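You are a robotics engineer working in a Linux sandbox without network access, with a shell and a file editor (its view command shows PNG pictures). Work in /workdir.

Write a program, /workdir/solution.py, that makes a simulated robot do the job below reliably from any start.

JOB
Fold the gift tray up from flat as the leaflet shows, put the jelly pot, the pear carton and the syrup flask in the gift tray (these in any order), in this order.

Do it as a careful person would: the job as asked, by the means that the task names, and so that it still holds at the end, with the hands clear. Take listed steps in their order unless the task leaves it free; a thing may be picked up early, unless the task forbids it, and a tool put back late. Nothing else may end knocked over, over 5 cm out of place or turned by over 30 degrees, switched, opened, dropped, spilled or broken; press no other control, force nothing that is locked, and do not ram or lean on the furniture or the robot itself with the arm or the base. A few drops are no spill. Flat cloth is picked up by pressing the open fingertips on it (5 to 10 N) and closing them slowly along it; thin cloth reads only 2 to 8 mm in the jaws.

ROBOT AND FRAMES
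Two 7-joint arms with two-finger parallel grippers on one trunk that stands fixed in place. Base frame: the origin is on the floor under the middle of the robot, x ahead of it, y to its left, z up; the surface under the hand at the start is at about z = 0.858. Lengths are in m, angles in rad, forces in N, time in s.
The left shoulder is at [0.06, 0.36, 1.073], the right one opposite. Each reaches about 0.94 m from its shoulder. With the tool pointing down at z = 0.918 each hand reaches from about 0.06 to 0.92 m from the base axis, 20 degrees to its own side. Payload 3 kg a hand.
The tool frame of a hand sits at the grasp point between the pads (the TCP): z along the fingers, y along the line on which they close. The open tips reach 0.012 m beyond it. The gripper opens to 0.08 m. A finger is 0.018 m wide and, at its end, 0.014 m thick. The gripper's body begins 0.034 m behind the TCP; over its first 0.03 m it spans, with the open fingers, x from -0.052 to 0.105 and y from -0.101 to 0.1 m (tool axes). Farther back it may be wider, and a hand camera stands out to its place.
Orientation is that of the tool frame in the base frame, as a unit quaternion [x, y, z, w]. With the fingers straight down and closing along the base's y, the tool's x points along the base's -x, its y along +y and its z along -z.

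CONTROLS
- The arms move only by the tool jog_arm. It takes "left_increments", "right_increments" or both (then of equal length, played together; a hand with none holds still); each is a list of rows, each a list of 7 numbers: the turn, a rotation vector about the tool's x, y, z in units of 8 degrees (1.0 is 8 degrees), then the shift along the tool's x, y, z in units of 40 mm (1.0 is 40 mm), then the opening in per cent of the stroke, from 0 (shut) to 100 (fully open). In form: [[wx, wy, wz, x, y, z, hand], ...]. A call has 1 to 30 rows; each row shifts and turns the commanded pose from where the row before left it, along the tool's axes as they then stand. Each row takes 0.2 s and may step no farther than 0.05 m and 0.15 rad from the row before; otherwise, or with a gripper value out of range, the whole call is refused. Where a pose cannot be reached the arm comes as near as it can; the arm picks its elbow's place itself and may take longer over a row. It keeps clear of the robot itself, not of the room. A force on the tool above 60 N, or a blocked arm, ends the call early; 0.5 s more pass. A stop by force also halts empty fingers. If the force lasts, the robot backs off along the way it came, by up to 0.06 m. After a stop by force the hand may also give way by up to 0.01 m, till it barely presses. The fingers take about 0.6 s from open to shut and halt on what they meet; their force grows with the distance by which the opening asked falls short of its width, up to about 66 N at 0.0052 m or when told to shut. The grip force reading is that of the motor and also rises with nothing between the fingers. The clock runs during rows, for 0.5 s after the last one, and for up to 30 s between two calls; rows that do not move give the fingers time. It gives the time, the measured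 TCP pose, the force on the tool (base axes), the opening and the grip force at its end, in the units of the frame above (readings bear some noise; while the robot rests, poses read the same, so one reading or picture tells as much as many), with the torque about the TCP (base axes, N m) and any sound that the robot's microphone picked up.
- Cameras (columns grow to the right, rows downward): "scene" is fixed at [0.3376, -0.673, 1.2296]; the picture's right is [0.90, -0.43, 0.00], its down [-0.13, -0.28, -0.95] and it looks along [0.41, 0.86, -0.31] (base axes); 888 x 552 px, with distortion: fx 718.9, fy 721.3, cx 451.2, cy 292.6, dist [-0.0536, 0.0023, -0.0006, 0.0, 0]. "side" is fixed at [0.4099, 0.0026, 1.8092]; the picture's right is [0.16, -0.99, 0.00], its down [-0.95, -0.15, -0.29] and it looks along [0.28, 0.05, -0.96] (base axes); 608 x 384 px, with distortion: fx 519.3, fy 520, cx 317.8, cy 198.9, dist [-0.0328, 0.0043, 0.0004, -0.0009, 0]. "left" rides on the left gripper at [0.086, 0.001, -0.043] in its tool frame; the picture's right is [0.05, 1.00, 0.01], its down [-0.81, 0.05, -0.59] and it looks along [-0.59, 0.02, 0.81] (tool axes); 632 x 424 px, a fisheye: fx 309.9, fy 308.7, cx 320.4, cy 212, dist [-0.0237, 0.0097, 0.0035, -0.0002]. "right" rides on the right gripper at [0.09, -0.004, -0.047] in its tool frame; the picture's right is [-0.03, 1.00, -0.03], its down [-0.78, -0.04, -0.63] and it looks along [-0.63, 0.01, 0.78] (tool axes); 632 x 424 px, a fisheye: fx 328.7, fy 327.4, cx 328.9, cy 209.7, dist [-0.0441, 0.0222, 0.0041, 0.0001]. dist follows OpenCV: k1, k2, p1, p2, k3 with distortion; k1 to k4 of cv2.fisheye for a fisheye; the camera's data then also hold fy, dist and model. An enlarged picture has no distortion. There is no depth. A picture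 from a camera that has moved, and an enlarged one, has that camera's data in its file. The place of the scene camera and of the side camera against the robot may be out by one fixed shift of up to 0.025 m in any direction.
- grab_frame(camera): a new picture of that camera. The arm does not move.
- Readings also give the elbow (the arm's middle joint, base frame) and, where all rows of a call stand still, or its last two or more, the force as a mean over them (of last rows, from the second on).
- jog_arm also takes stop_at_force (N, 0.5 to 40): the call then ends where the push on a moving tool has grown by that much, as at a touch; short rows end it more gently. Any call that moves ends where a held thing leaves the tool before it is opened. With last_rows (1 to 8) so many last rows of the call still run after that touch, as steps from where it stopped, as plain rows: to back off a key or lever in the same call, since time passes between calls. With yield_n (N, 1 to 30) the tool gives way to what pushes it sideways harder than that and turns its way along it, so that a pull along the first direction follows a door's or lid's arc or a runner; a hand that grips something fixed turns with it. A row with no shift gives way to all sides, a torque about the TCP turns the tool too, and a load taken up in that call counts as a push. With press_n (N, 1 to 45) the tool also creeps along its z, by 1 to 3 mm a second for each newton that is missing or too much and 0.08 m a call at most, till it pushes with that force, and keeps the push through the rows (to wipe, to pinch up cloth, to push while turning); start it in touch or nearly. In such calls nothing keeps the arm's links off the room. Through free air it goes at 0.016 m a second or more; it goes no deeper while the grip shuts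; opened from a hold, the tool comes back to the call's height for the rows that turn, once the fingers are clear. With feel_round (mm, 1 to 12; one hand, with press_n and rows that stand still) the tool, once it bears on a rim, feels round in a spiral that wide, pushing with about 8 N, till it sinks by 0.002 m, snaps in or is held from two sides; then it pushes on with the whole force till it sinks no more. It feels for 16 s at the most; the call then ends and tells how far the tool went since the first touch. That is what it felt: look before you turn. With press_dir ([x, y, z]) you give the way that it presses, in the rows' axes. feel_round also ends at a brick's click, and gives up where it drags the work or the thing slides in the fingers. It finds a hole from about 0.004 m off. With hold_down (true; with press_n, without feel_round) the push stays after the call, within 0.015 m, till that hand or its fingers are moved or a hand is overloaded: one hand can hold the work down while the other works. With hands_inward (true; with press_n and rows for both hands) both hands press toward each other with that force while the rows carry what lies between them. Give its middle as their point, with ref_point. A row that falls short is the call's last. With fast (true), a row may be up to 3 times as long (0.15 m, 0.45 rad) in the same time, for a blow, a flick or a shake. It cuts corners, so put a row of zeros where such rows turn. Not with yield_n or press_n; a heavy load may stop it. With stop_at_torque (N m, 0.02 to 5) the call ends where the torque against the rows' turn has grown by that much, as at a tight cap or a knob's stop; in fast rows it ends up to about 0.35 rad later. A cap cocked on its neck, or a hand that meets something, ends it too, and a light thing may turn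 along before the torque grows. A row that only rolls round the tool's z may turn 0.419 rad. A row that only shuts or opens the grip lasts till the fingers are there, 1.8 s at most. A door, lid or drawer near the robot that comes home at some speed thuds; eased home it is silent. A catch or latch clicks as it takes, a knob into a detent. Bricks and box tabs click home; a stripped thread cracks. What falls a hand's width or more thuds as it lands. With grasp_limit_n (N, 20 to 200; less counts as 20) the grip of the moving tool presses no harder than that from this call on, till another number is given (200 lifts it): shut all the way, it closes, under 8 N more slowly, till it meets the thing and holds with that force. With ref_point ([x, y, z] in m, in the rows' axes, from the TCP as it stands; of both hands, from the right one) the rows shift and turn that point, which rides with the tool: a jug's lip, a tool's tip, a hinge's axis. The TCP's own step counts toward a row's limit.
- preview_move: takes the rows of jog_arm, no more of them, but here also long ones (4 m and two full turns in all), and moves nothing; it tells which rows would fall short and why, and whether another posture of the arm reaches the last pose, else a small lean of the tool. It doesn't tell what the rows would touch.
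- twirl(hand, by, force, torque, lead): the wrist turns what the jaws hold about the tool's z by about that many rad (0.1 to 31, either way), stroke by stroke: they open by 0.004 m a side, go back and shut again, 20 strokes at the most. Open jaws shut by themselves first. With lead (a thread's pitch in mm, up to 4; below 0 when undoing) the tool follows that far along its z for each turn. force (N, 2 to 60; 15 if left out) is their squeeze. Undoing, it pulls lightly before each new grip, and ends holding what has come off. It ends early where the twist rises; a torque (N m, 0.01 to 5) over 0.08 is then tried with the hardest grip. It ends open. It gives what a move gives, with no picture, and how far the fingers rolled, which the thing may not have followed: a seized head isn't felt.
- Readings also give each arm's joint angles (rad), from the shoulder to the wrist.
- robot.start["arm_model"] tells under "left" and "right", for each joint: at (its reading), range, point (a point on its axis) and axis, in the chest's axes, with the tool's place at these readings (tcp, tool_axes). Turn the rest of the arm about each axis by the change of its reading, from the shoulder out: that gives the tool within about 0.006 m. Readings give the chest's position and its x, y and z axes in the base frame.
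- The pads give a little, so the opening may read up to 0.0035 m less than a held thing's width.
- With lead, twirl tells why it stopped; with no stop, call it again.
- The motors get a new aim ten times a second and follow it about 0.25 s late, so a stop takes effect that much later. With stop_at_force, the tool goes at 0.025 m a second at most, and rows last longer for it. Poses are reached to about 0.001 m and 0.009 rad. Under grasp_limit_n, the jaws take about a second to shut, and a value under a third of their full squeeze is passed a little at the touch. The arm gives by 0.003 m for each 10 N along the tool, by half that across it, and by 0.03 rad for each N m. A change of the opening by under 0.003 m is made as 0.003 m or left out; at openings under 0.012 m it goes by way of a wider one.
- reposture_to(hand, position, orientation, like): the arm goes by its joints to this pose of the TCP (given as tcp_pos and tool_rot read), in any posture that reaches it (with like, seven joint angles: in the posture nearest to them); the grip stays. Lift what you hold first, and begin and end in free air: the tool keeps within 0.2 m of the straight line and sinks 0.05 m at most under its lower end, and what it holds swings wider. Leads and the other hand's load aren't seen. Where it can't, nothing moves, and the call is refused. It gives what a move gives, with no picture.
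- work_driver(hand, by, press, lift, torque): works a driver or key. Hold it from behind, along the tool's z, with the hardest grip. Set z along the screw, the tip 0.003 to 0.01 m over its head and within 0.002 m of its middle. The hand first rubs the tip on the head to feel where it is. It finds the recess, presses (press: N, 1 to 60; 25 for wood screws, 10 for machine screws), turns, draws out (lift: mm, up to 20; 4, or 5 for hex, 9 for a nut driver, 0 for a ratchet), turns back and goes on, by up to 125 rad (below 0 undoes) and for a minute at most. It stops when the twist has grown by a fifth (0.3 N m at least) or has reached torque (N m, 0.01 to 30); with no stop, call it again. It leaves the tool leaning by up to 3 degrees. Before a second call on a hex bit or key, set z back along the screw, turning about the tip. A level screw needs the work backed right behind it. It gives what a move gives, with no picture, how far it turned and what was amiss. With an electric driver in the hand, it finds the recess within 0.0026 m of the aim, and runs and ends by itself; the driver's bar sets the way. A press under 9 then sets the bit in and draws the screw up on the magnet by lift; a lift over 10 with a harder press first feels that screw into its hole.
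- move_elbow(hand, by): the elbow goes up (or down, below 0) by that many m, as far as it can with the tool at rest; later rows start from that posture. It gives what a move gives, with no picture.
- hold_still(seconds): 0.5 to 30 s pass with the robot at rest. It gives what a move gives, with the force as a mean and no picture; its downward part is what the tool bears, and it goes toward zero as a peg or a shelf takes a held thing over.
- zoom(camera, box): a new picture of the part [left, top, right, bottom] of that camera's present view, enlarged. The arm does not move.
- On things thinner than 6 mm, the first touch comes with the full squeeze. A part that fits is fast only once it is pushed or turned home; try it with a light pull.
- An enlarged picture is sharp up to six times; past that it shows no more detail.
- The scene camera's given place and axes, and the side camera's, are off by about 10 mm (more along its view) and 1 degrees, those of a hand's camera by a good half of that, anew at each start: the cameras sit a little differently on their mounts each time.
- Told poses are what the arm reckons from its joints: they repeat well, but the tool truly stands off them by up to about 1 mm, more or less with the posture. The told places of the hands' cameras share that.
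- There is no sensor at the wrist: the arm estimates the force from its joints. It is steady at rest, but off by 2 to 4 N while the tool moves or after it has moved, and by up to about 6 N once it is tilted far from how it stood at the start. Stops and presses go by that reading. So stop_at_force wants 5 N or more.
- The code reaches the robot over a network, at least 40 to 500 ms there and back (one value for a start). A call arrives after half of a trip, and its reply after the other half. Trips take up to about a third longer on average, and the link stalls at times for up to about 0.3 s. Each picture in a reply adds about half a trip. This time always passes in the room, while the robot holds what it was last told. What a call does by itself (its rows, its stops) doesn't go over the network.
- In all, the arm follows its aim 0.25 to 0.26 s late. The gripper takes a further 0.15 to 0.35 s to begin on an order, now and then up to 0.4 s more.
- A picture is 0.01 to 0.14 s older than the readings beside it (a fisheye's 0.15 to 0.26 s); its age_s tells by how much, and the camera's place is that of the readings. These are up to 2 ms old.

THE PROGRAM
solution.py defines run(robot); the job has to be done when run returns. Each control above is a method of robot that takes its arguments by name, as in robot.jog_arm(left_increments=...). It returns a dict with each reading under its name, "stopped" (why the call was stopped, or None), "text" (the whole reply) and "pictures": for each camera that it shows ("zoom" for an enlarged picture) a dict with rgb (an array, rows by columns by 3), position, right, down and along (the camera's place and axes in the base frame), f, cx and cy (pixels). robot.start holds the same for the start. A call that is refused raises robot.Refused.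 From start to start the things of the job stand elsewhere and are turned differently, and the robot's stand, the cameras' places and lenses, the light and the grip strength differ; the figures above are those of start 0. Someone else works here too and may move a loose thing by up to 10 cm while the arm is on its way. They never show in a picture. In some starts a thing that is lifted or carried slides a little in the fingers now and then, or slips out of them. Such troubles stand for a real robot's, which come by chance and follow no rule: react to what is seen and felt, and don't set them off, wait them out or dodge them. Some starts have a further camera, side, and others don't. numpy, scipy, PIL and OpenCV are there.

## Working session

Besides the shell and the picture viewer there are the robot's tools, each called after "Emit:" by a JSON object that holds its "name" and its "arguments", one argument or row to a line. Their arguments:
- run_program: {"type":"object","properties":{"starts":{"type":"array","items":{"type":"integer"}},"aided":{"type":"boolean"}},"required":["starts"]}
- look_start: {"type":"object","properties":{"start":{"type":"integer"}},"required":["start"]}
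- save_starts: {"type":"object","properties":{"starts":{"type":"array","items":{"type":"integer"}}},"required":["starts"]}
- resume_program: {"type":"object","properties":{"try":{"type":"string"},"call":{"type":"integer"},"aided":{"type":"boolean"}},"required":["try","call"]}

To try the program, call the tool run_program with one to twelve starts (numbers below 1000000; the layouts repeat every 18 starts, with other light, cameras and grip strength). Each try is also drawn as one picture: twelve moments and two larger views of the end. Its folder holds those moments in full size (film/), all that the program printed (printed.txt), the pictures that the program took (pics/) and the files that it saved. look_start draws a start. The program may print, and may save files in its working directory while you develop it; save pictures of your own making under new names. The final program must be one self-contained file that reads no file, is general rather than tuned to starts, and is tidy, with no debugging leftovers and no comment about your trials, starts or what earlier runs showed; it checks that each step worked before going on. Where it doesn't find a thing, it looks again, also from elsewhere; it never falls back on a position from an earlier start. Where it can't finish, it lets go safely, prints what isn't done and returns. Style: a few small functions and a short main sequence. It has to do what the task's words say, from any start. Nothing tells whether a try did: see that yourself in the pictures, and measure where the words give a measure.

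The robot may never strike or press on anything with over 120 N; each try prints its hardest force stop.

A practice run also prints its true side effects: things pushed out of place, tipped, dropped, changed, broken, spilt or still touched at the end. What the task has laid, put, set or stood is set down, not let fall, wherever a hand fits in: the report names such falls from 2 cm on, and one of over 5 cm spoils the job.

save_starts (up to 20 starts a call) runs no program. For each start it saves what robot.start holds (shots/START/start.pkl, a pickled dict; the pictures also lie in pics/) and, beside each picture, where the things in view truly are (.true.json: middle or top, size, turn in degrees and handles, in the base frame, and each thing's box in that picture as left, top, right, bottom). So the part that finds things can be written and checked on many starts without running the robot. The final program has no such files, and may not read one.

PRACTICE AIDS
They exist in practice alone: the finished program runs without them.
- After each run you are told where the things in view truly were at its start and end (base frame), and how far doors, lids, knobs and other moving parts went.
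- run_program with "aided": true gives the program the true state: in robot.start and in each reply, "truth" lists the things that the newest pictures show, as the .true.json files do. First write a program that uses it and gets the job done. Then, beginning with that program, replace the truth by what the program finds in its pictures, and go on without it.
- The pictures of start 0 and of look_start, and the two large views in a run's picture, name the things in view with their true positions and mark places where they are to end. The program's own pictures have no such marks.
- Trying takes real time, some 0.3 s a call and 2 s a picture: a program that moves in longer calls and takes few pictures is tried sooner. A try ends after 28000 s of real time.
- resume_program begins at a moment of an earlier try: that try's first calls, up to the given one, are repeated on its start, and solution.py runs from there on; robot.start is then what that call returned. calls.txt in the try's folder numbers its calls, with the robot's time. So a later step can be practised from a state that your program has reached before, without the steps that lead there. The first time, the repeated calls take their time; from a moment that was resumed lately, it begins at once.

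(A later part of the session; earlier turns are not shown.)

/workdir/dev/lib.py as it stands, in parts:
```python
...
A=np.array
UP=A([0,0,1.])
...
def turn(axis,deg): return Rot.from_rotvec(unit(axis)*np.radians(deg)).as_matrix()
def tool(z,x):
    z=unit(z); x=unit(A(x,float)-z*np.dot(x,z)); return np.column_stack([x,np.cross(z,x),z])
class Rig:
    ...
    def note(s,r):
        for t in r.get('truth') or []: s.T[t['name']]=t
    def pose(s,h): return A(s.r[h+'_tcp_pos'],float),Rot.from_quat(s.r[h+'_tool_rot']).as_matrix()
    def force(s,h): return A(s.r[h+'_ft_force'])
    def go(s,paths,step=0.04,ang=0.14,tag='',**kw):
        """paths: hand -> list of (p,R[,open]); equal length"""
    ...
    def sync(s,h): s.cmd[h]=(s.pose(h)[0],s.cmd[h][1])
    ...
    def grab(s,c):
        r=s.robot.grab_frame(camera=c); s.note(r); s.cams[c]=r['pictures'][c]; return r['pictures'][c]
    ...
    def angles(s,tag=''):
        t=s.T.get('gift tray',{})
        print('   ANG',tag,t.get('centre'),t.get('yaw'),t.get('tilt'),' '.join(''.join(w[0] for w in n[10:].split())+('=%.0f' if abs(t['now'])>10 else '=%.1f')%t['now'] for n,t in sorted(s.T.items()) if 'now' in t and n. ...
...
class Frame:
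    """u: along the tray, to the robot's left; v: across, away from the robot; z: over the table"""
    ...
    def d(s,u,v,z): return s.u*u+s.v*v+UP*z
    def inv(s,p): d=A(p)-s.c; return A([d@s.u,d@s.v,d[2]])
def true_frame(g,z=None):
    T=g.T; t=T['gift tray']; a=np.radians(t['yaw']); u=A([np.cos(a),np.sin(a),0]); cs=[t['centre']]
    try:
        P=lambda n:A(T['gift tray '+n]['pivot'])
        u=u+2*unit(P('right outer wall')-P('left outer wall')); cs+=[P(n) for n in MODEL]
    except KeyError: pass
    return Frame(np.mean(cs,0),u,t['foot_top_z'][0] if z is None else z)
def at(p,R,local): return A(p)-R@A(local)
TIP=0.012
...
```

View /workdir/runs/035_start8/film.png

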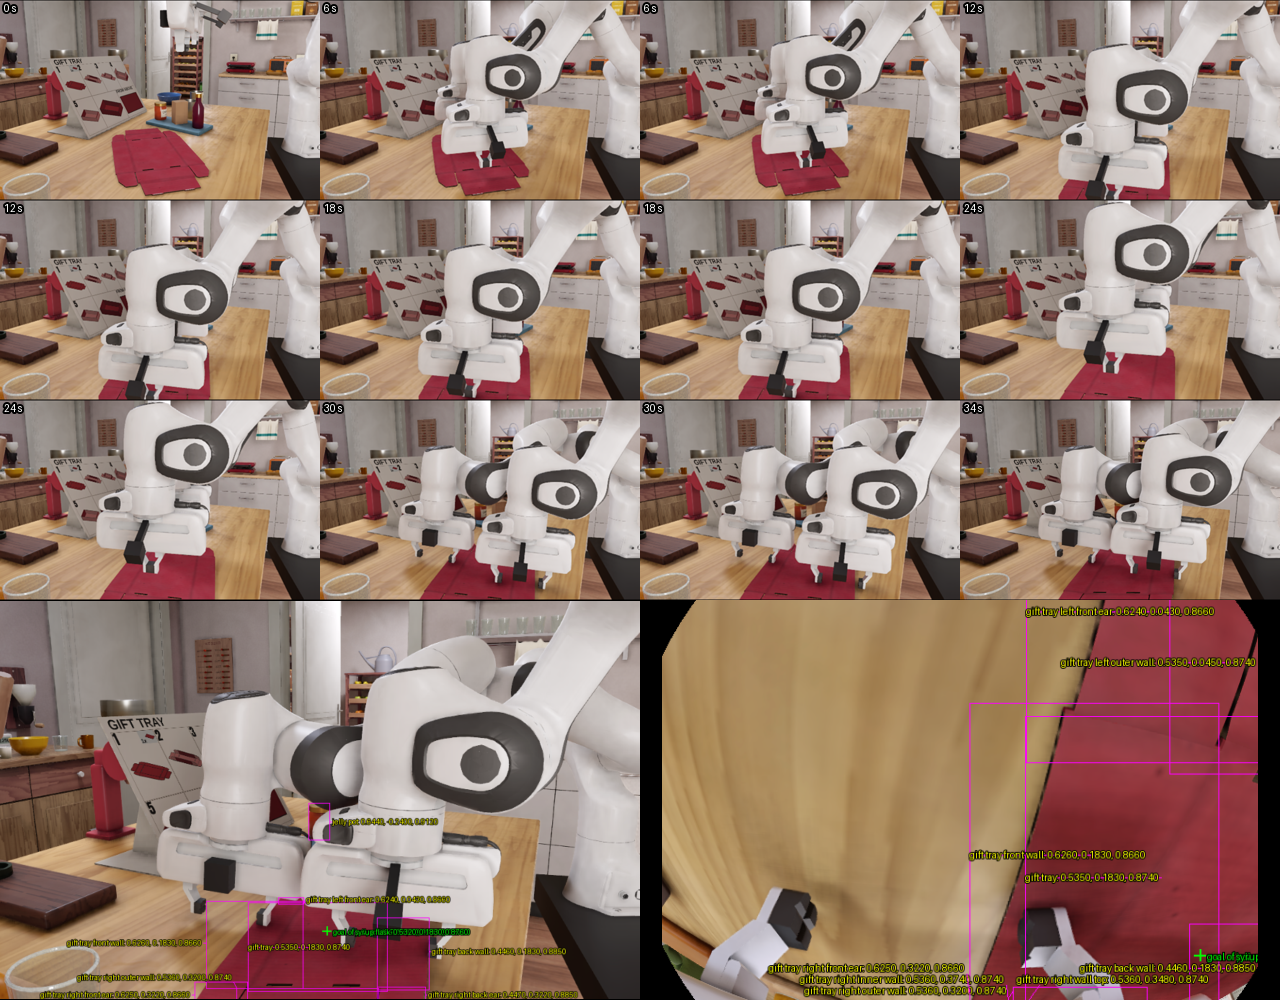

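```bash
cd /workdir && cat > dev/ik.py <<'E'
import pickle,numpy as np
exec(open('/workdir/dev/lib.py').read())
S=pickle.load(open('/workdir/shots/8/start.pkl','rb')); M=S['arm_model']; CH=A([0,0,1.073])
def fk(h,q):
    m=M[h]; R=np.eye(3); t=np.zeros(3); P=[];X=[]
    for i in range(7):
        p=A(m['point'][i]); a=A(m['axis'][i]); P.append(R@p+t+CH); X.append(R@a)
        r=Rot.from_rotvec(a*(q[i]-m['at'][i])).as_matrix(); t=t+R@(p-r@p); R=R@r
    return R@A(m['tcp'])+t+CH,R@A(m['tool_axes']).T,A(P),A(X)
def ik(h,p,R,q=None):
    q=A(M[h]['at']) if q is None else q.copy(); p0,R0,_,_=fk(h,q); w=Rot.from_matrix(R@R0.T).as_rotvec()
    for k in range(40):
        t=min(1,(k+1)/25); pp=p0+(p-p0)*t; RR=Rot.from_rotvec(w*t).as_matrix()@R0
        a,B,P,X=fk(h,q); J=np.vstack([np.cross(X,a-P).T,X.T*.3]); e=np.r_[pp-a,.3*Rot.from_matrix(RR@B.T).as_rotvec()]
        Ji=J.T@np.linalg.inv(J@J.T+1e-5*np.eye(6)); n=np.zeros(7); n[2]=-.1*q[2]*(k<35)
        q=q+Ji@e+n-Ji@(J@n)
    r=A(M[h]['range']); m=np.minimum(q-r[:,0],r[:,1]-q)
    return q,m,np.linalg.norm(fk(h,q)[0]-p)
if __name__=='__main__':
  for c in ((.5,0),(.6,.1),(.5,.2),(.6,.22),(.47,.3)):
    for yaw in (0,15):
      F=Frame(c,turn(UP,yaw)@A([0,1,0]),.86); o=''
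      for t in (0,15,25,45):
        R=tool(F.d(np.tan(np.radians(t)),0,-1),F.u)
        q,m,e=ik('right',F(-.03,-.085,.02),R); o+=f' t{t}: j{m.argmin()+1} {np.degrees(m.min()):.0f} e={e*1000:.0f}'
      print(c,yaw,o)
E
python3 dev/ik.py
```

```text
(0.5, 0) 0  t0: j7 -16 e=0 t15: j7 14 e=0 t25: j4 29 e=0 t45: j4 30 e=0
(0.5, 0) 15  t0: j7 2 e=0 t15: j4 30 e=0 t25: j4 31 e=0 t45: j4 32 e=0
(0.6, 0.1) 0  t0: j7 -17 e=0 t15: j7 3 e=0 t25: j7 23 e=0 t45: j4 54 e=0
(0.6, 0.1) 15  t0: j7 1 e=0 t15: j7 21 e=0 t25: j7 37 e=0 t45: j4 57 e=0
(0.5, 0.2) 0  t0: j7 -31 e=0 t15: j7 -15 e=0 t25: j7 6 e=0 t45: j6 53 e=0
(0.5, 0.2) 15  t0: j7 -14 e=0 t15: j7 6 e=0 t25: j7 25 e=0 t45: j4 55 e=0
(0.6, 0.22) 0  t0: j7 -23 e=0 t15: j7 -10 e=0 t25: j7 6 e=0 t45: j7 50 e=0
(0.6, 0.22) 15  t0: j7 -7 e=0 t15: j7 9 e=0 t25: j7 23 e=0 t45: j7 53 e=0
(0.47, 0.3) 0  t0: j7 -37 e=0 t15: j7 -26 e=0 t25: j7 -11 e=0 t45: j6 45 e=0
(0.47, 0.3) 15  t0: j7 -20 e=0 t15: j7 -6 e=0 t25: j7 11 e=0 t45: j7 53 e=0
```

```bash
cd /workdir && cat dev/lib.py && echo ------- && cat dev/f1.py && echo ------- && cat dev/m.py && ls dev runs | head -100
```

```text
import numpy as np, cv2, pickle
from scipy.spatial.transform import Rotation as Rot
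np.set_printoptions(precision=4,suppress=True,linewidth=200)
A=np.array
UP=A([0,0,1.])
def unit(v): v=A(v,float); return v/np.linalg.norm(v)
def turn(axis,deg): return Rot.from_rotvec(unit(axis)*np.radians(deg)).as_matrix()
def tool(z,x):
    z=unit(z); x=unit(A(x,float)-z*np.dot(x,z)); return np.column_stack([x,np.cross(z,x),z])
class Rig:
    def __init__(s,robot):
        s.robot=robot; s.r=robot.start; s.cmd={}; s.open={}; s.T={}; s.cams=dict(robot.start.get('pictures',{}))
        for h in('left','right'):
            s.cmd[h]=s.pose(h); s.open[h]=float(np.clip(s.r[h+'_finger_gap']/0.0008,0,100))
            if s.open[h]<2: s.open[h]=0
        s.note(s.r)
    def note(s,r):
        for t in r.get('truth') or []: s.T[t['name']]=t
    def pose(s,h): return A(s.r[h+'_tcp_pos'],float),Rot.from_quat(s.r[h+'_tool_rot']).as_matrix()
    def force(s,h): return A(s.r[h+'_ft_force'])
    def go(s,paths,step=0.04,ang=0.14,tag='',**kw):
        """paths: hand -> list of (p,R[,open]); equal length"""
        hands=list(paths); rows={h:[] for h in hands}; poses={h:[] for h in hands}
        cur={h:s.cmd[h] for h in hands}
        for k in range(len(paths[hands[0]])):
            n=1
            for h in hands:
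                w=paths[h][k]
                n=max(n,int(np.ceil(np.linalg.norm(w[0]-cur[h][0])/step)),int(np.ceil(Rot.from_matrix(cur[h][1].T@w[1]).magnitude()/ang)))
            for h in hands:
                w=paths[h][k]; p,R=cur[h]
                if len(w)>2: s.open[h]=w[2]
                dp=(w[0]-p)/n; dw=Rot.from_matrix(R.T@w[1]).as_rotvec()/n; dR=Rot.from_rotvec(dw).as_matrix()
                for i in range(n):
                    rows[h].append([*(np.degrees(dw)/8).tolist(),*(R.T@dp/0.04).tolist(),float(s.open[h])])
                    p=p+dp; R=R@dR; poses[h].append((p,R))
                cur[h]=(p,R)
        N=len(rows[hands[0]])
        for i in range(0,N,30):
            s.r=s.robot.jog_arm(**{h+'_increments':rows[h][i:i+30] for h in hands},**kw); s.note(s.r)
            for h in hands: s.cmd[h]=poses[h][min(i+30,N)-1]
            if s.r['stopped'] or 'out of reach' in s.r['text']: break
        for h in hands:
            p,R=s.pose(h); e=p-s.cmd[h][0]; ea=np.degrees(Rot.from_matrix(R.T@s.cmd[h][1]).magnitude())
            if not getattr(s,'quiet',False) or s.extra() or s.r['stopped']: print(f"[{s.r['time']:.1f}] {tag} {h} n={N} p={(s.F.inv(p)*1000).round(1) if hasattr(s,'F') else p} e={(e*1000).round(1)} {ea:.1f}deg F={s.force(h).round(1)} gap={s.r[h+'_finger_gap']} gf={s.r[h+'_grasp_force']}",(s.r['stopped'] or '')[:90], s.extra())
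            if s.r['stopped'] or 'press_n' in kw: s.cmd[h]=(p,R)
        if 'out of reach' in s.r['text']: raise RuntimeError('reach')
        return s.r
    def extra(s):
        return ' | '.join(l for l in s.r['text'].split('\n') if not l.startswith(('left_','right_','chest','time','stopped','stops so far')) and 'joints allow' not in l)
    def to(s,h,p,R=None,op=None,**kw):
        R=s.cmd[h][1] if R is None else R
        return s.go({h:[(A(p,float),R)+((op,) if op is not None else ())]},**kw)
    def sync(s,h): s.cmd[h]=(s.pose(h)[0],s.cmd[h][1])
    def touch(s,h,p,R=None):
        s.to(h,A(p)+[0,0,.025],R); s.to(h,A(p)-[0,0,.02],stop_at_force=6,step=.004); q=s.cmd[h][0]; s.to(h,q-[0,0,.002]); z=s.pose(h)[0][2]
        s.to(h,q+[0,0,.02]); s.sync(h); return z
    def grab(s,c):
        r=s.robot.grab_frame(camera=c); s.note(r); s.cams[c]=r['pictures'][c]; return r['pictures'][c]
    def zoom_at(s,c,p,half):
        if c not in s.cams: s.grab(c)
        k=s.cams[c]; d=A(p)-k['position']; z=d@k['along']; u=k['cx']+k['f']*(d@k['right'])/z; v=k['cy']+k['f']*(d@k['down'])/z; w=k['f']*half/z
        H,W=k['rgb'].shape[:2]
        r=s.robot.zoom(camera=c,box=[int(max(0,u-w)),int(max(0,v-w*.62)),int(min(W,u+w)),int(min(H,v+w*.62))]); s.note(r); return r['pictures']['zoom']
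    def angles(s,tag=''):
        t=s.T.get('gift tray',{})
        print('   ANG',tag,t.get('centre'),t.get('yaw'),t.get('tilt'),' '.join(''.join(w[0] for w in n[10:].split())+('=%.0f' if abs(t['now'])>10 else '=%.1f')%t['now'] for n,t in sorted(s.T.items()) if 'now' in t and n.startswith('gift') and abs(t['now'])>.6))
MODEL={'back wall':(0,.0665),'front wall':(0,-.0665),'left outer wall':(-.113,0),'right outer wall':(.113,0)}
class Frame:
    """u: along the tray, to the robot's left; v: across, away from the robot; z: over the table"""
    def __init__(s,c,u,z): s.u=unit([u[0],u[1],0]); s.u*=np.sign(s.u[1]); s.v=np.cross(s.u,UP); s.c=A([c[0],c[1],z])
    def __call__(s,u,v,z): return s.c+s.u*u+s.v*v+UP*z
    def d(s,u,v,z): return s.u*u+s.v*v+UP*z
    def inv(s,p): d=A(p)-s.c; return A([d@s.u,d@s.v,d[2]])
def true_frame(g,z=None):
    T=g.T; t=T['gift tray']; a=np.radians(t['yaw']); u=A([np.cos(a),np.sin(a),0]); cs=[t['centre']]
    try:
        P=lambda n:A(T['gift tray '+n]['pivot'])
        u=u+2*unit(P('right outer wall')-P('left outer wall')); cs+=[P(n) for n in MODEL]
    except KeyError: pass
    return Frame(np.mean(cs,0),u,t['foot_top_z'][0] if z is None else z)
def at(p,R,local): return A(p)-R@A(local)
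TIP=0.012

def run(robot):
    g=Rig(robot)
    try: main(g,robot)
    except RuntimeError as e: print('ERR',e)
    finally: print(' '*3000+'.')
-------
HAND={1:'left',-1:'right'}
FU,FV,WALL,THICK=.1132,.0665,.0485,.003
FINGER=.014
def cs(a): return np.cos(np.radians(a)),np.sin(np.radians(a))
def across(F,s,w,roll,gap,point,back=0):
    """hand s closing across the tray, its finger on side w lower by roll; pose puts that finger's pad edge on point"""
    R=turn(F.u,w*roll)@tool(-UP,s*F.u)
    return at(F(*point),R,[0,w*s*(gap/2+back),TIP]),R,gap/.0008
def see(g):
    g.F=true_frame(g,g.z0); return g.F
def rise(g,z=.13,hands=('left','right')):
    for h in hands:
        p,R=g.cmd[h]
    g.go({h:[(g.cmd[h][0]+UP*.02,g.cmd[h][1])] for h in hands},step=.008)
    g.go({h:[(A([*g.cmd[h][0][:2],max(g.z0+z,g.cmd[h][0][2])]),g.cmd[h][1])] for h in hands})
def over(g,poses,z=.13,gapz=.02):
    g.go({h:[(A([*P[0][:2],g.z0+z]),)+P[1:],(P[0]+UP*gapz,)+P[1:]] for h,P in poses.items()})
    for h in poses: g.sync(h)
def show(g,h,t):
    F=g.F; f=g.force(h); o='left' if h=='right' else 'right'; e=g.force(o)
    g.angles(f"{t} {(F.inv(g.pose(h)[0])*1000).round(1)} F={A([f@F.u,f@F.v,f[2]]).round(1)} H={A([e@F.u,e@F.v,e[2]]).round(1)}")
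def drag(g,G):
    F=see(g)
    def P(F,s,z): return F(s*.14,0,z+TIP),tool(-UP,s*F.u),0
    over(g,{HAND[s]:P(F,s,THICK) for s in HAND},.16)
    g.go({HAND[s]:[P(F,s,THICK-.005)] for s in HAND},step=.004); show(g,'left','pressed')
    path=[Frame(F.c+(G.c-F.c)*t,F.u+(G.u-F.u)*t,g.z0) for t in np.linspace(0,1,7)[1:]]
    g.go({HAND[s]:[P(K,s,THICK-.005) for K in path] for s in HAND},step=.012); show(g,'left','dragged')
    rise(g,.06)
def crease(g,w):
    F=see(g); s=w; H,W=HAND[-s],HAND[s]
    rest=g.rest.get(-w,0); c,sn=cs(rest); e=A([2*FV+WALL*c,WALL*sn]); L=np.hypot(*e); a0=np.degrees(np.arctan2(e[1],e[0])); under=min(e[1]*.7,.006)
    hold=lambda z:across(F,-s,-w,6,.08,(-s*.03,w*.093,z),FINGER)
    def P(a,pin,z): c,sn=cs(a+a0); return across(F,s,-w,3,.08,(s*.05,w*(FV-(L-pin)*c),z+(L-pin)*sn-under))
    over(g,{H:hold(THICK),W:P(0,-.008,0)})
    g.go({H:[hold(THICK-.018)],W:[P(0,-.008,.0012)]},step=.004); show(g,W,'down')
    pin=.004
    g.go({W:[P(0,-.001,.0008),P(0,.001,-.001),P(0,pin,-.001),P(0,pin,0)]},step=.003); show(g,W,'in')
    for b in (0,15,30):
        g.go({W:[P(a,pin+min(a,20)*.002/20,.0012) for a in (b+5,b+10,b+15)]},step=.008); show(g,W,b+15)
    g.go({W:[P(a,pin,.0012) for a in (40,35,30,25,20)]+[P(20,-.02,0)]},step=.012); show(g,W,'free')
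    rise(g); show(g,W,'released')
    g.rest[w]=15
def fold(g,w,top=152):
    F=see(g); s=-w; H,W=HAND[-s],HAND[s]
    hold=lambda z:across(F,-s,w,12,.08,(-s*.035,-w*.03,z),FINGER)
    def Q(d,z): return across(F,s,w,0,.035,(s*.095,w*(FV+d),z))
    def P(a):
        c,sn=cs(a)
        if a<=90: return Q(WALL*c+.0015*sn-.004,max(.002,WALL*sn-.007))
        return Q(.040*c+.0015*sn-.004*sn,.0015+.040*sn-.0015*c)
    over(g,{H:hold(THICK),W:Q(.06,0)})
    g.go({H:[hold(THICK-.019)],W:[Q(.06,.002)]},step=.004); show(g,W,'down')
    for part in ((15,22,30,40,50),(60,70,80,90),(100,110,120,130),(140,),(146,),(top,)):
        g.go({W:[P(a) for a in part]},step=.006); show(g,W,part[-1])
    g.go({W:[P(a) for a in (140,125,110,95,80,65)]},step=.012); show(g,W,'free')
    rise(g); show(g,W,'released')
-------
def main(g,robot):
    g.note(robot.hold_still(seconds=0.5)); g.quiet=True; g.z0=.8646; g.rest={}
    G=Frame((.54,.17),(0,1,0),g.z0)
    drag(g,G); drag(g,G)
    rise(g)
    crease(g,1); crease(g,-1)
    fold(g,1); fold(g,-1)
    g.grab('scene')
dev:
e1.py
e10.py
e11.py
e12.py
e13.py
e14.py
e15.py
e16.py
e2.py
e3.py
e4.py
e5.py
e6.py
e7.py
e8.py
e9.py
f1.py
ik.py
lib.py
m.py
tab.py
topv.py

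runs:
002_start0
003_start0
004_start2
005_start2
006_start2
007_start2
008_start2
009_start2
010_start2
011_start2
012_start2
013_start2
014_start8
015_start8
016_start8
017_start8
018_start8
019_start8
020_start8
021_start8
022_start8
023_start8
024_start8
025_start8
026_start8
027_start8
028_start8
029_start8
030_start8
031_start8
032_start8
033_start8
035_start8
```

```bash
cd /workdir && cat dev/e14.py && echo ------- && cat dev/e15.py && echo ------ && cat dev/ik.py && cat last.sh mont.py && cat dev/tab.py dev/topv.py
```

```text
def main(g,robot):
    g.note(robot.hold_still(seconds=0.5))
    z0=.8646
    g.F=F=true_frame(g,z0); g.quiet=True
    g.to('left',F(.15,-.075,.1))
    g.to('right',g.cmd['right'][0]+UP*.04); g.sync('right')
    RR=turn(F.u,-5)@g.cmd['right'][1]; hl=[-.009,-.054,TIP]
    g.to('right',at(F(0,.097,.02),RR,hl),RR); g.sync('right')
    g.to('right',at(F(0,.097,.003-.019),RR,hl),step=.004); g.angles('held')
    R0=tool(-UP,F.u); loc=[0,-.04,TIP]
    def show(t):
        p,R=g.pose('left'); f=g.force('left'); q=F.inv(p+R@A(loc)); r=q-A([0,.0665,.0015])
        g.angles(f"{t} {(q*1000).round(1)} F={A([f@F.u,f@F.v,f[2]]).round(1)} M={-(f@F.v)*r[2]+(f[2]-1)*r[1]:.2f} H={g.force('right')}")
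    U=.005; L=.1815
    R=turn(F.u,-3)@R0
    def Q(d,z): return at(F(U,.0665-d,z),R,loc),R
    def P(a,pin,z): return Q(L*np.cos(np.radians(a))-pin,z+L*np.sin(np.radians(a)))
    pin=.005
    g.to('left',*Q(L+.008,.03),100); g.sync('left')
    g.to('left',*Q(L+.008,.0012),step=.004); show('down')
    g.go({'left':[P(0,-.001,.0008),P(0,.001,-.001),P(0,pin,-.001),P(0,pin,0)]},step=.003); show('in')
    for b in (0,8,16,24,32):
        g.go({'left':[P(a,pin+min(a,20)*.003/20,.0012) for a in (b+4,b+8)]},step=.006); show(b+8)
    g.go({'left':[P(a,pin,.0012) for a in (35,30,25,20)]},step=.008); show('back')
    g.to('left',*P(20,-.02,0),step=.01); show('free')
    g.to('right',g.cmd['right'][0]+UP*.06,step=.006); show('released')
-------
def main(g,robot):
    g.note(robot.hold_still(seconds=0.5))
    z0=.8646
    g.F=F=true_frame(g,z0); g.quiet=True
    g.to('left',F(.15,-.075,.12)); g.to('left',F(.15,.075,.12))
    g.to('right',g.cmd['right'][0]+UP*.04); g.sync('right')
    RR=tool(F.d(1,0,-1),F.u); RR=turn(F.u,3)@RR; hl=[-.009,.054,TIP]
    g.to('right',at(F(-.03,-.03,.02),RR,hl),RR); g.sync('right')
    g.to('right',at(F(-.03,-.03,.003-.025),RR,hl),step=.004); g.angles('held')
    R0=tool(-UP,F.u); loc=[0,.04,TIP]
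    def show(t):
        p,R=g.pose('left'); f=g.force('left'); q=F.inv(p+R@A(loc)); h=F.inv(g.T['gift tray front wall']['pivot']); r=q-h
        g.angles(f"{t} {(r*1000).round(1)} F={A([f@F.u,f@F.v,f[2]]).round(1)} M={(f@F.v)*r[2]-(f[2]-1)*r[1]:.2f} H={g.force('right')}")
    U=.04
    R=turn(F.u,3)@R0
    def Q(d,z): return at(F(U,.0665+d,z),R,loc),R
    g.to('left',*Q(.06,.04),100); g.sync('left')
    g.to('left',*Q(.06,.003),step=.005); show('down')
    for a in (13,20,30,40,50,60,70,80,90):
        g.to('left',*Q(.0485*np.cos(np.radians(a))-.004,.0485*np.sin(np.radians(a))-.008),step=.004); show(a)
    g.go({'left':[Q(.03,.025),Q(.06,.02)]},step=.01); show('free')
    if g.T['gift tray front wall']['now']<25: return
    for du,z,t in ((.0015,.04,0),(.0015,.04,30),(-.02,.036,0),(-.03,.03,0),(-.04,.018,0),(-.043,.011,0),(-.043,.006,20)):
        F.c[:]=true_frame(g,z0).c
        g.go({'left':[Q(.06,.012),Q(.042,.02),Q(.025,.033),Q(.0015,.04),Q(du,z)]},step=.008); show((du,z,t))
        if t: g.r=robot.hold_still(seconds=t); g.note(g.r); show('dwelt')
        g.go({'left':[Q(.0015,.035),Q(.04,.02),Q(.06,.012)]},step=.015); show('free')
    g.note(robot.hold_still(seconds=30)); show('30s')
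    g.note(robot.hold_still(seconds=30)); show('60s')
------
import pickle,numpy as np
exec(open('/workdir/dev/lib.py').read())
S=pickle.load(open('/workdir/shots/8/start.pkl','rb')); M=S['arm_model']; CH=A([0,0,1.073])
def fk(h,q):
    m=M[h]; R=np.eye(3); t=np.zeros(3); P=[];X=[]
    for i in range(7):
        p=A(m['point'][i]); a=A(m['axis'][i]); P.append(R@p+t+CH); X.append(R@a)
        r=Rot.from_rotvec(a*(q[i]-m['at'][i])).as_matrix(); t=t+R@(p-r@p); R=R@r
    return R@A(m['tcp'])+t+CH,R@A(m['tool_axes']).T,A(P),A(X)
def ik(h,p,R,q=None):
    q=A(M[h]['at']) if q is None else q.copy(); p0,R0,_,_=fk(h,q); w=Rot.from_matrix(R@R0.T).as_rotvec()
    for k in range(40):
        t=min(1,(k+1)/25); pp=p0+(p-p0)*t; RR=Rot.from_rotvec(w*t).as_matrix()@R0
        a,B,P,X=fk(h,q); J=np.vstack([np.cross(X,a-P).T,X.T*.3]); e=np.r_[pp-a,.3*Rot.from_matrix(RR@B.T).as_rotvec()]
        Ji=J.T@np.linalg.inv(J@J.T+1e-5*np.eye(6)); n=np.zeros(7); n[2]=-.1*q[2]*(k<35)
        q=q+Ji@e+n-Ji@(J@n)
    r=A(M[h]['range']); m=np.minimum(q-r[:,0],r[:,1]-q)
    return q,m,np.linalg.norm(fk(h,q)[0]-p)
if __name__=='__main__':
  for c in ((.5,0),(.6,.1),(.5,.2),(.6,.22),(.47,.3)):
    for yaw in (0,15):
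      F=Frame(c,turn(UP,yaw)@A([0,1,0]),.86); o=''
      for t in (0,15,25,45):
        R=tool(F.d(np.tan(np.radians(t)),0,-1),F.u)
        q,m,e=ik('right',F(-.03,-.085,.02),R); o+=f' t{t}: j{m.argmin()+1} {np.degrees(m.min()):.0f} e={e*1000:.0f}'
      print(c,yaw,o)
#!/bin/bash
d=$(ls -d runs/* | tail -${1:-1} | head -1); echo $d; sed 's/ *$//' $d/printed.txt | grep -v '^$' | cut -c1-${2:-260}
import sys,cv2,numpy as np
def mont(ims,cols,w=None):
    if w: ims=[cv2.resize(i,(w,int(i.shape[0]*w/i.shape[1])),interpolation=cv2.INTER_AREA if w<i.shape[1] else cv2.INTER_CUBIC) for i in ims]
    H=max(i.shape[0] for i in ims);W=max(i.shape[1] for i in ims)
    rows=-(-len(ims)//cols);o=np.zeros((rows*H,cols*W,3),np.uint8)
    for k,i in enumerate(ims): o[k//cols*H:k//cols*H+i.shape[0],k%cols*W:k%cols*W+i.shape[1]]=i
    return o
if __name__=='__main__':
    out,cols,w=sys.argv[1],int(sys.argv[2]),int(sys.argv[3])
    ims=[]
    for f in sys.argv[4:]:
        i=cv2.imread(f); i=cv2.resize(i,(w,int(i.shape[0]*w/i.shape[1])),interpolation=cv2.INTER_AREA if w<i.shape[1] else cv2.INTER_CUBIC)
        cv2.putText(i,f[-34:],(3,12),0,0.4,(0,255,255),1); ims.append(i)
    cv2.imwrite(out,mont(ims,cols))
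import json,glob,numpy as np
def truth(s):
    T={}
    for f in glob.glob(f'/workdir/shots/{s}/pics/*.true.json'):
        for t in json.load(open(f))['things']: T[t['name'] if t['name']!='juice glass' and 'cup' not in t['name'] else t['name']+str(t.get('centre'))]=t
    return T
if __name__=='__main__':
  for s in [k+j for k in range(18) for j in (0,18)]:
    T=truth(s); c=np.array(T['gift tray']['centre']); r=lambda t:'(%d,%d)'%tuple((np.array(t['centre'])-c)[:2]*100)
    print(s,c,(T['gift tray']['yaw'])%180-90,*[r(T[n]) for n in ('jelly pot','pear carton','syrup flask')],'glass',*[r(t) for n,t in T.items() if n.startswith('juice')])
import numpy as np,cv2,pickle,sys
sys.path.insert(0,'.')
from mont import mont
def project(k,P):
    d=P-k['position']; x,y,z=d@k['right'],d@k['down'],d@k['along']; z=np.maximum(z,1e-6); x=x/z;y=y/z
    D=k.get('dist'); r2=x*x+y*y
    if k.get('model')=='fisheye':
        r=np.sqrt(r2)+1e-12;t=np.arctan(r);s=t*(1+D[0]*t**2+D[1]*t**4+D[2]*t**6+D[3]*t**8)/r;x,y=x*s,y*s
    elif D is not None:
        s=1+D[0]*r2+D[1]*r2**2+D[4]*r2**3; x,y=x*s+2*D[2]*x*y+D[3]*(r2+2*x*x),y*s+D[2]*(r2+2*y*y)+2*D[3]*x*y
    return np.stack([k['cx']+k['f']*x,k['cy']+k.get('fy',k['f'])*y],-1)
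if __name__=='__main__':
  ims=[]
  for s in range(18):
    st=pickle.load(open(f'shots/{s}/start.pkl','rb'))
    X,Y=np.meshgrid(np.arange(1.0,0.2,-.0025),np.arange(.72,-.48,-.0025),indexing='ij')
    P=np.stack([X,Y,X*0+.86],-1); o=None
    for c,m in (('left',Y>0.02),('right',Y<=0.02)):
        k=st['pictures'][c]; uv=project(k,P).astype(np.float32); im=cv2.remap(k['rgb'][...,::-1],uv[...,0],uv[...,1],1)
        o=im if o is None else np.where(m[...,None],im,o)
    k=st['pictures']['side']; uv=project(k,P).astype(np.float32); im=cv2.remap(k['rgb'][...,::-1],uv[...,0],uv[...,1],1)
    o=np.where(o.sum(-1,keepdims=True)==0,im,o).copy()
    for x in (.4,.6,.8): cv2.line(o,(0,int((1-x)/.0025)),(480,int((1-x)/.0025)),(0,255,0),1)
    for y in (0,): cv2.line(o,(int((.72-y)/.0025),0),(int((.72-y)/.0025),320),(0,255,0),1)
    cv2.putText(o,str(s),(5,25),0,.9,(0,255,255),2); ims.append(o)
  cv2.imwrite('v/a.png',mont(ims,4))
```

View /workdir/start0/pics/000_scene.png

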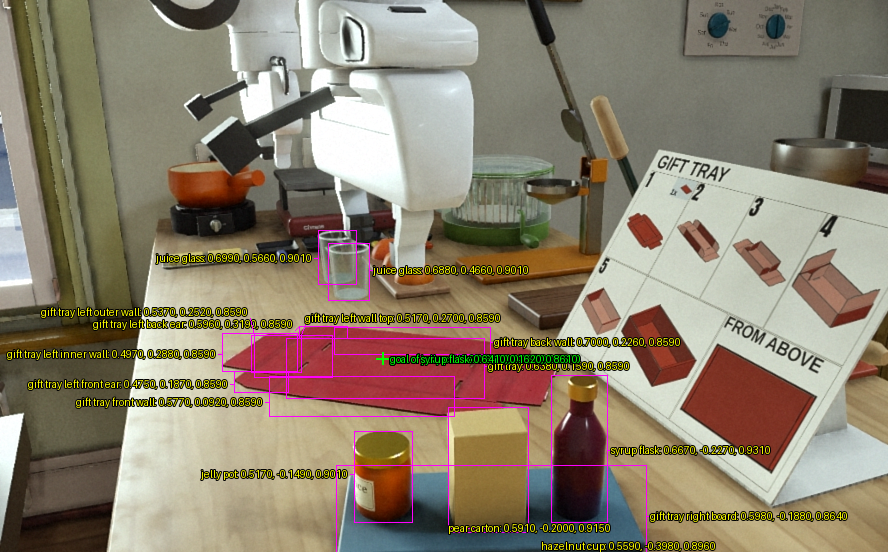

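```bash
cd /workdir && cat > dev/f2.py <<'EOF'
HAND={1:'left',-1:'right'}
FU,FV,WALL,THICK=.1132,.0665,.0485,.003
FINGER=.014
def cs(a): return np.cos(np.radians(a)),np.sin(np.radians(a))
def finger(point,R,side,gap=.08,back=0):
    """pose that puts the lowest tip edge of the finger on that side on point"""
    x=-.009*np.sign(R[2,0]) if abs(R[2,0])>.05 else 0
    return at(point,R,[x,np.sign(R[:,1]@side)*(gap/2+back),TIP]),R,gap/.0008
def upright(F,w,roll): return turn(F.u,w*roll)@tool(-UP,F.u)
def slanted(F,w,roll): return turn(F.u,w*roll)@tool(F.u-UP,F.u)
def see(g):
    g.F=true_frame(g,g.z0); return g.F
def rise(g,z=.13,hands=('left','right')):
    g.go({h:[(g.cmd[h][0]+UP*.02,g.cmd[h][1])] for h in hands},step=.008)
    g.go({h:[(A([*g.cmd[h][0][:2],max(g.z0+z,g.cmd[h][0][2])]),g.cmd[h][1])] for h in hands})
def over(g,poses,z=.13,gapz=.02):
    g.go({h:[(A([*P[0][:2],g.z0+z]),)+P[1:],(P[0]+UP*gapz,)+P[1:]] for h,P in poses.items()})
    for h in poses: g.sync(h)
def apart(g,poses,z=.13):
    F=g.F; o={'left':.13,'right':-.13}
    g.go({h:[(F(o[h],F.inv(g.cmd[h][0])[1],z),g.cmd[h][1]),(F(o[h],F.inv(P[0])[1],z),)+P[1:]] for h,P in poses.items()})
    over(g,poses,z)
def show(g,h,t):
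    F=g.F; f=g.force(h); o='left' if h=='right' else 'right'; e=g.force(o)
    g.angles(f"{t} {(F.inv(g.pose(h)[0])*1000).round(1)} F={A([f@F.u,f@F.v,f[2]]).round(1)} H={A([e@F.u,e@F.v,e[2]]).round(1)}")
def crease(g,w,top=42):
    F=see(g); H,W='right','left'
    rest=g.rest.get(-w,0); c,sn=cs(rest); e=A([2*FV+WALL*c,WALL*sn]); L=np.hypot(*e); a0=np.degrees(np.arctan2(e[1],e[0])); under=min(e[1]*.7,.006)
    hold=lambda z:finger(F(-.005,w*.099,z),slanted(F,-w,5),-w*F.v,back=FINGER)
    def P(a,pin,z): c,sn=cs(a+a0); return finger(F(.005,w*(FV-L*c+pin),z+L*sn-under),upright(F,-w,3),-w*F.v)
    apart(g,{H:hold(THICK),W:P(0,-.008,0)})
    g.go({H:[hold(THICK-.019)],W:[P(0,-.008,.0012)]},step=.004); show(g,W,'down')
    pin=.005
    g.go({W:[P(0,-.001,.0008),P(0,.001,-.001),P(0,pin,-.001),P(0,pin,0)]},step=.003); show(g,W,'in')
    for part in np.linspace(0,top,11)[1:].reshape(2,5):
        g.go({W:[P(a,pin+min(a,20)*.003/20,.0012) for a in part]},step=.008); show(g,W,part[-1])
    g.go({W:[P(a,pin,.0012) for a in (35,30,25,20)]+[P(20,-.02,0)]},step=.012); show(g,W,'free')
    rise(g); show(g,W,'released')
    g.rest[w]=14
def fold(g,w,top=153):
    F=see(g); H,W='left','right'
    hold=lambda z:finger(F(.025,-w*.03,z),upright(F,w,12),w*F.v,back=FINGER)
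    def Q(d,z): return finger(F(-.02,w*(FV+d),z),slanted(F,-w,0),-w*F.v,back=FINGER)
    def P(a):
        c,sn=cs(a)
        if a<=90: return Q(WALL*c+.0015*sn-.004,max(.002,WALL*sn-.008))
        return Q(.040*c+.0015*sn-.004*sn,.0015+.040*sn-.0015*c)
    apart(g,{H:hold(THICK),W:Q(.06,0)})
    g.go({H:[hold(THICK-.021)],W:[Q(.06,.002)]},step=.004); show(g,W,'down')
    for part in ((15,22),(30,),(40,),(50,),(60,70,80,90),(100,110,120,130),(140,),(146,),(top,)):
        g.go({W:[P(a) for a in part]},step=.006); show(g,W,part[-1])
    g.grab('scene')
    g.go({W:[P(a) for a in (140,125,110,95,80,65)]},step=.012); show(g,W,'free')
    rise(g); show(g,W,'released')
EOF
cat > dev/m.py <<'EOF'
def main(g,robot):
    g.note(robot.hold_still(seconds=0.5)); g.quiet=True; g.z0=.8646; g.rest={}
    crease(g,1); crease(g,-1)
    fold(g,1); fold(g,-1)
    g.grab('scene')
EOF
cat dev/lib.py dev/f2.py dev/m.py > solution.py; tail -5 runs/035_start8/calls.txt | cut -c1-200
```

```text
13 25.1 s jog_arm
14 27.6 s jog_arm
15 30.4 s jog_arm
16 32.3 s jog_arm
17 34.0 s jog_arm
```

Emit:
{"name": "resume_program", "arguments": {
  "try": "035_start8",
  "call": 13,
  "aided": true
}}

```text
start 8: the program ran to its end; ended at 115 s after 43 calls; force stops 0; side effects: gift tray is still touched; gift tray back is still touched; picture: runs/036_start8/film.png
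truly, at the start (base frame, m): gift tray middle [0.597, 0.071, 0.866], turned 116.0 degrees; jelly pot middle [0.644, -0.24, 0.912], turned -103.0 degrees; gift tray inside top [0.593, 0.069, 0.867], turned 116.0 degrees; pear carton middle [0.558, -0.201, 0.921], turned 34.0 degrees; syrup flask middle [0.484, -0.155, 0.941], turned -6.0 degrees; hazelnut cup middle [0.523, -0.353, 0.902], turned -110.0 degrees; gift tray right back ear middle [0.456, 0.157, 0.866], turned to 0.0 degrees (shut 90.0, open 0.0); gift tray right outer wall middle [0.537, 0.195, 0.866], turned to 0.0 degrees (shut 90.0, open 0.0); gift tray right wall top middle [0.525, 0.219, 0.866], turned to 0.0 degrees (shut 90.0, open 0.0); gift tray back wall middle [0.515, 0.032, 0.866], turned to 0.0 degrees (shut 90.0, open 0.0); gift tray right inner wall middle [0.513, 0.244, 0.866], turned to 0.0 degrees (shut 90.0, open 0.0); gift tray right board middle [0.562, -0.196, 0.871], turned 65.0 degrees; gift tray right front ear middle [0.617, 0.235, 0.866], turned to 0.0 degrees (shut 90.0, open 0.0); gift tray front wall middle [0.679, 0.11, 0.866], turned to 0.0 degrees (shut 90.0, open 0.0); gift tray left back ear middle [0.577, -0.093, 0.866], turned to 0.0 degrees (shut 90.0, open 0.0); gift tray left outer wall middle [0.657, -0.053, 0.866], turned to 0.0 degrees (shut 90.0, open 0.0)
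truly, at the end (base frame, m): gift tray middle [0.533, 0.182, 0.866], turned 91.0 degrees; jelly pot middle [0.644, -0.24, 0.912], turned -103.0 degrees; gift tray inside top [0.529, 0.182, 0.867], turned 91.0 degrees; pear carton middle [0.558, -0.201, 0.921], turned 34.0 degrees; syrup flask middle [0.484, -0.155, 0.941], turned -6.0 degrees; gift tray front wall middle [0.605, 0.184, 0.889], turned to 77.0 degrees (shut 90.0, open 0.0); gift tray back wall middle [0.451, 0.18, 0.885], turned to 51.9 degrees (shut 90.0, open 0.0); gift tray right front ear middle [0.602, 0.323, 0.888], turned to -1.1 degrees (shut 90.0, open 0.0); gift tray left back ear middle [0.455, 0.041, 0.884], turned to 0.2 degrees (shut 90.0, open 0.0); gift tray right outer wall middle [0.53, 0.32, 0.866], turned to 0.1 degrees (shut 90.0, open 0.0); gift tray right wall top middle [0.529, 0.347, 0.866], turned to 0.2 degrees (shut 90.0, open 0.0); gift tray left front ear middle [0.608, 0.045, 0.888], turned to -1.1 degrees (shut 90.0, open 0.0); gift tray right back ear middle [0.449, 0.32, 0.884], turned to 0.1 degrees (shut 90.0, open 0.0); gift tray left outer wall middle [0.536, 0.045, 0.866], turned to 0.1 degrees (shut 90.0, open 0.0); gift tray right inner wall middle [0.528, 0.374, 0.866], turned to -0.0 degrees (shut 90.0, open 0.0); gift tray left wall top middle [0.536, 0.017, 0.866], turned to 0.2 degrees (shut 90.0, open 0.0)
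truly, parts that move: gift tray right back ear turns from 90 (shut) to 0 (open) degrees: 0 at the start, -0.1 to 0.1 on the way, 0.1 at the end; gift tray right outer wall turns from 90 (shut) to 0 (open) degrees: 0 at the start, 0 to 0.5 on the way, 0.1 at the end; gift tray right wall top turns from 90 (shut) to 0 (open) degrees: 0 at the start, 0 to 0.2 on the way, 0.2 at the end; gift tray back wall turns from 90 (shut) to 0 (open) degrees: 0 at the start, -0.1 to 51.9 on the way, 51.9 at the end; gift tray right inner wall turns from 90 (shut) to 0 (open) degrees: 0 at the start, 0 to 0 on the way, -0 at the end; gift tray right front ear turns from 90 (shut) to 0 (open) degrees: 0 at the start, -12.2 to 0.1 on the way, -1.1 at the end; gift tray front wall turns from 90 (shut) to 0 (open) degrees: 0 at the start, -0.1 to 140.7 on the way, 77 at the end; gift tray left back ear turns from 90 (shut) to 0 (open) degrees: 0 at the start, -0.1 to 0.2 on the way, 0.2 at the end
                                                                                                                                                                                                                                                                                                                                                                                                                                                                                                                                                                                                                                                                                                                                                                                                                                                                                                                                                                                                                                                                                                                                                                                                                                                                                                                                                                                                                                                             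                                                                                                                                                                                                                                                                                                                                                                                                                                                                                                                                                                                                                                                                                                                                                                                                                                                                                                                                                                                                                                                                                                                                     .
```

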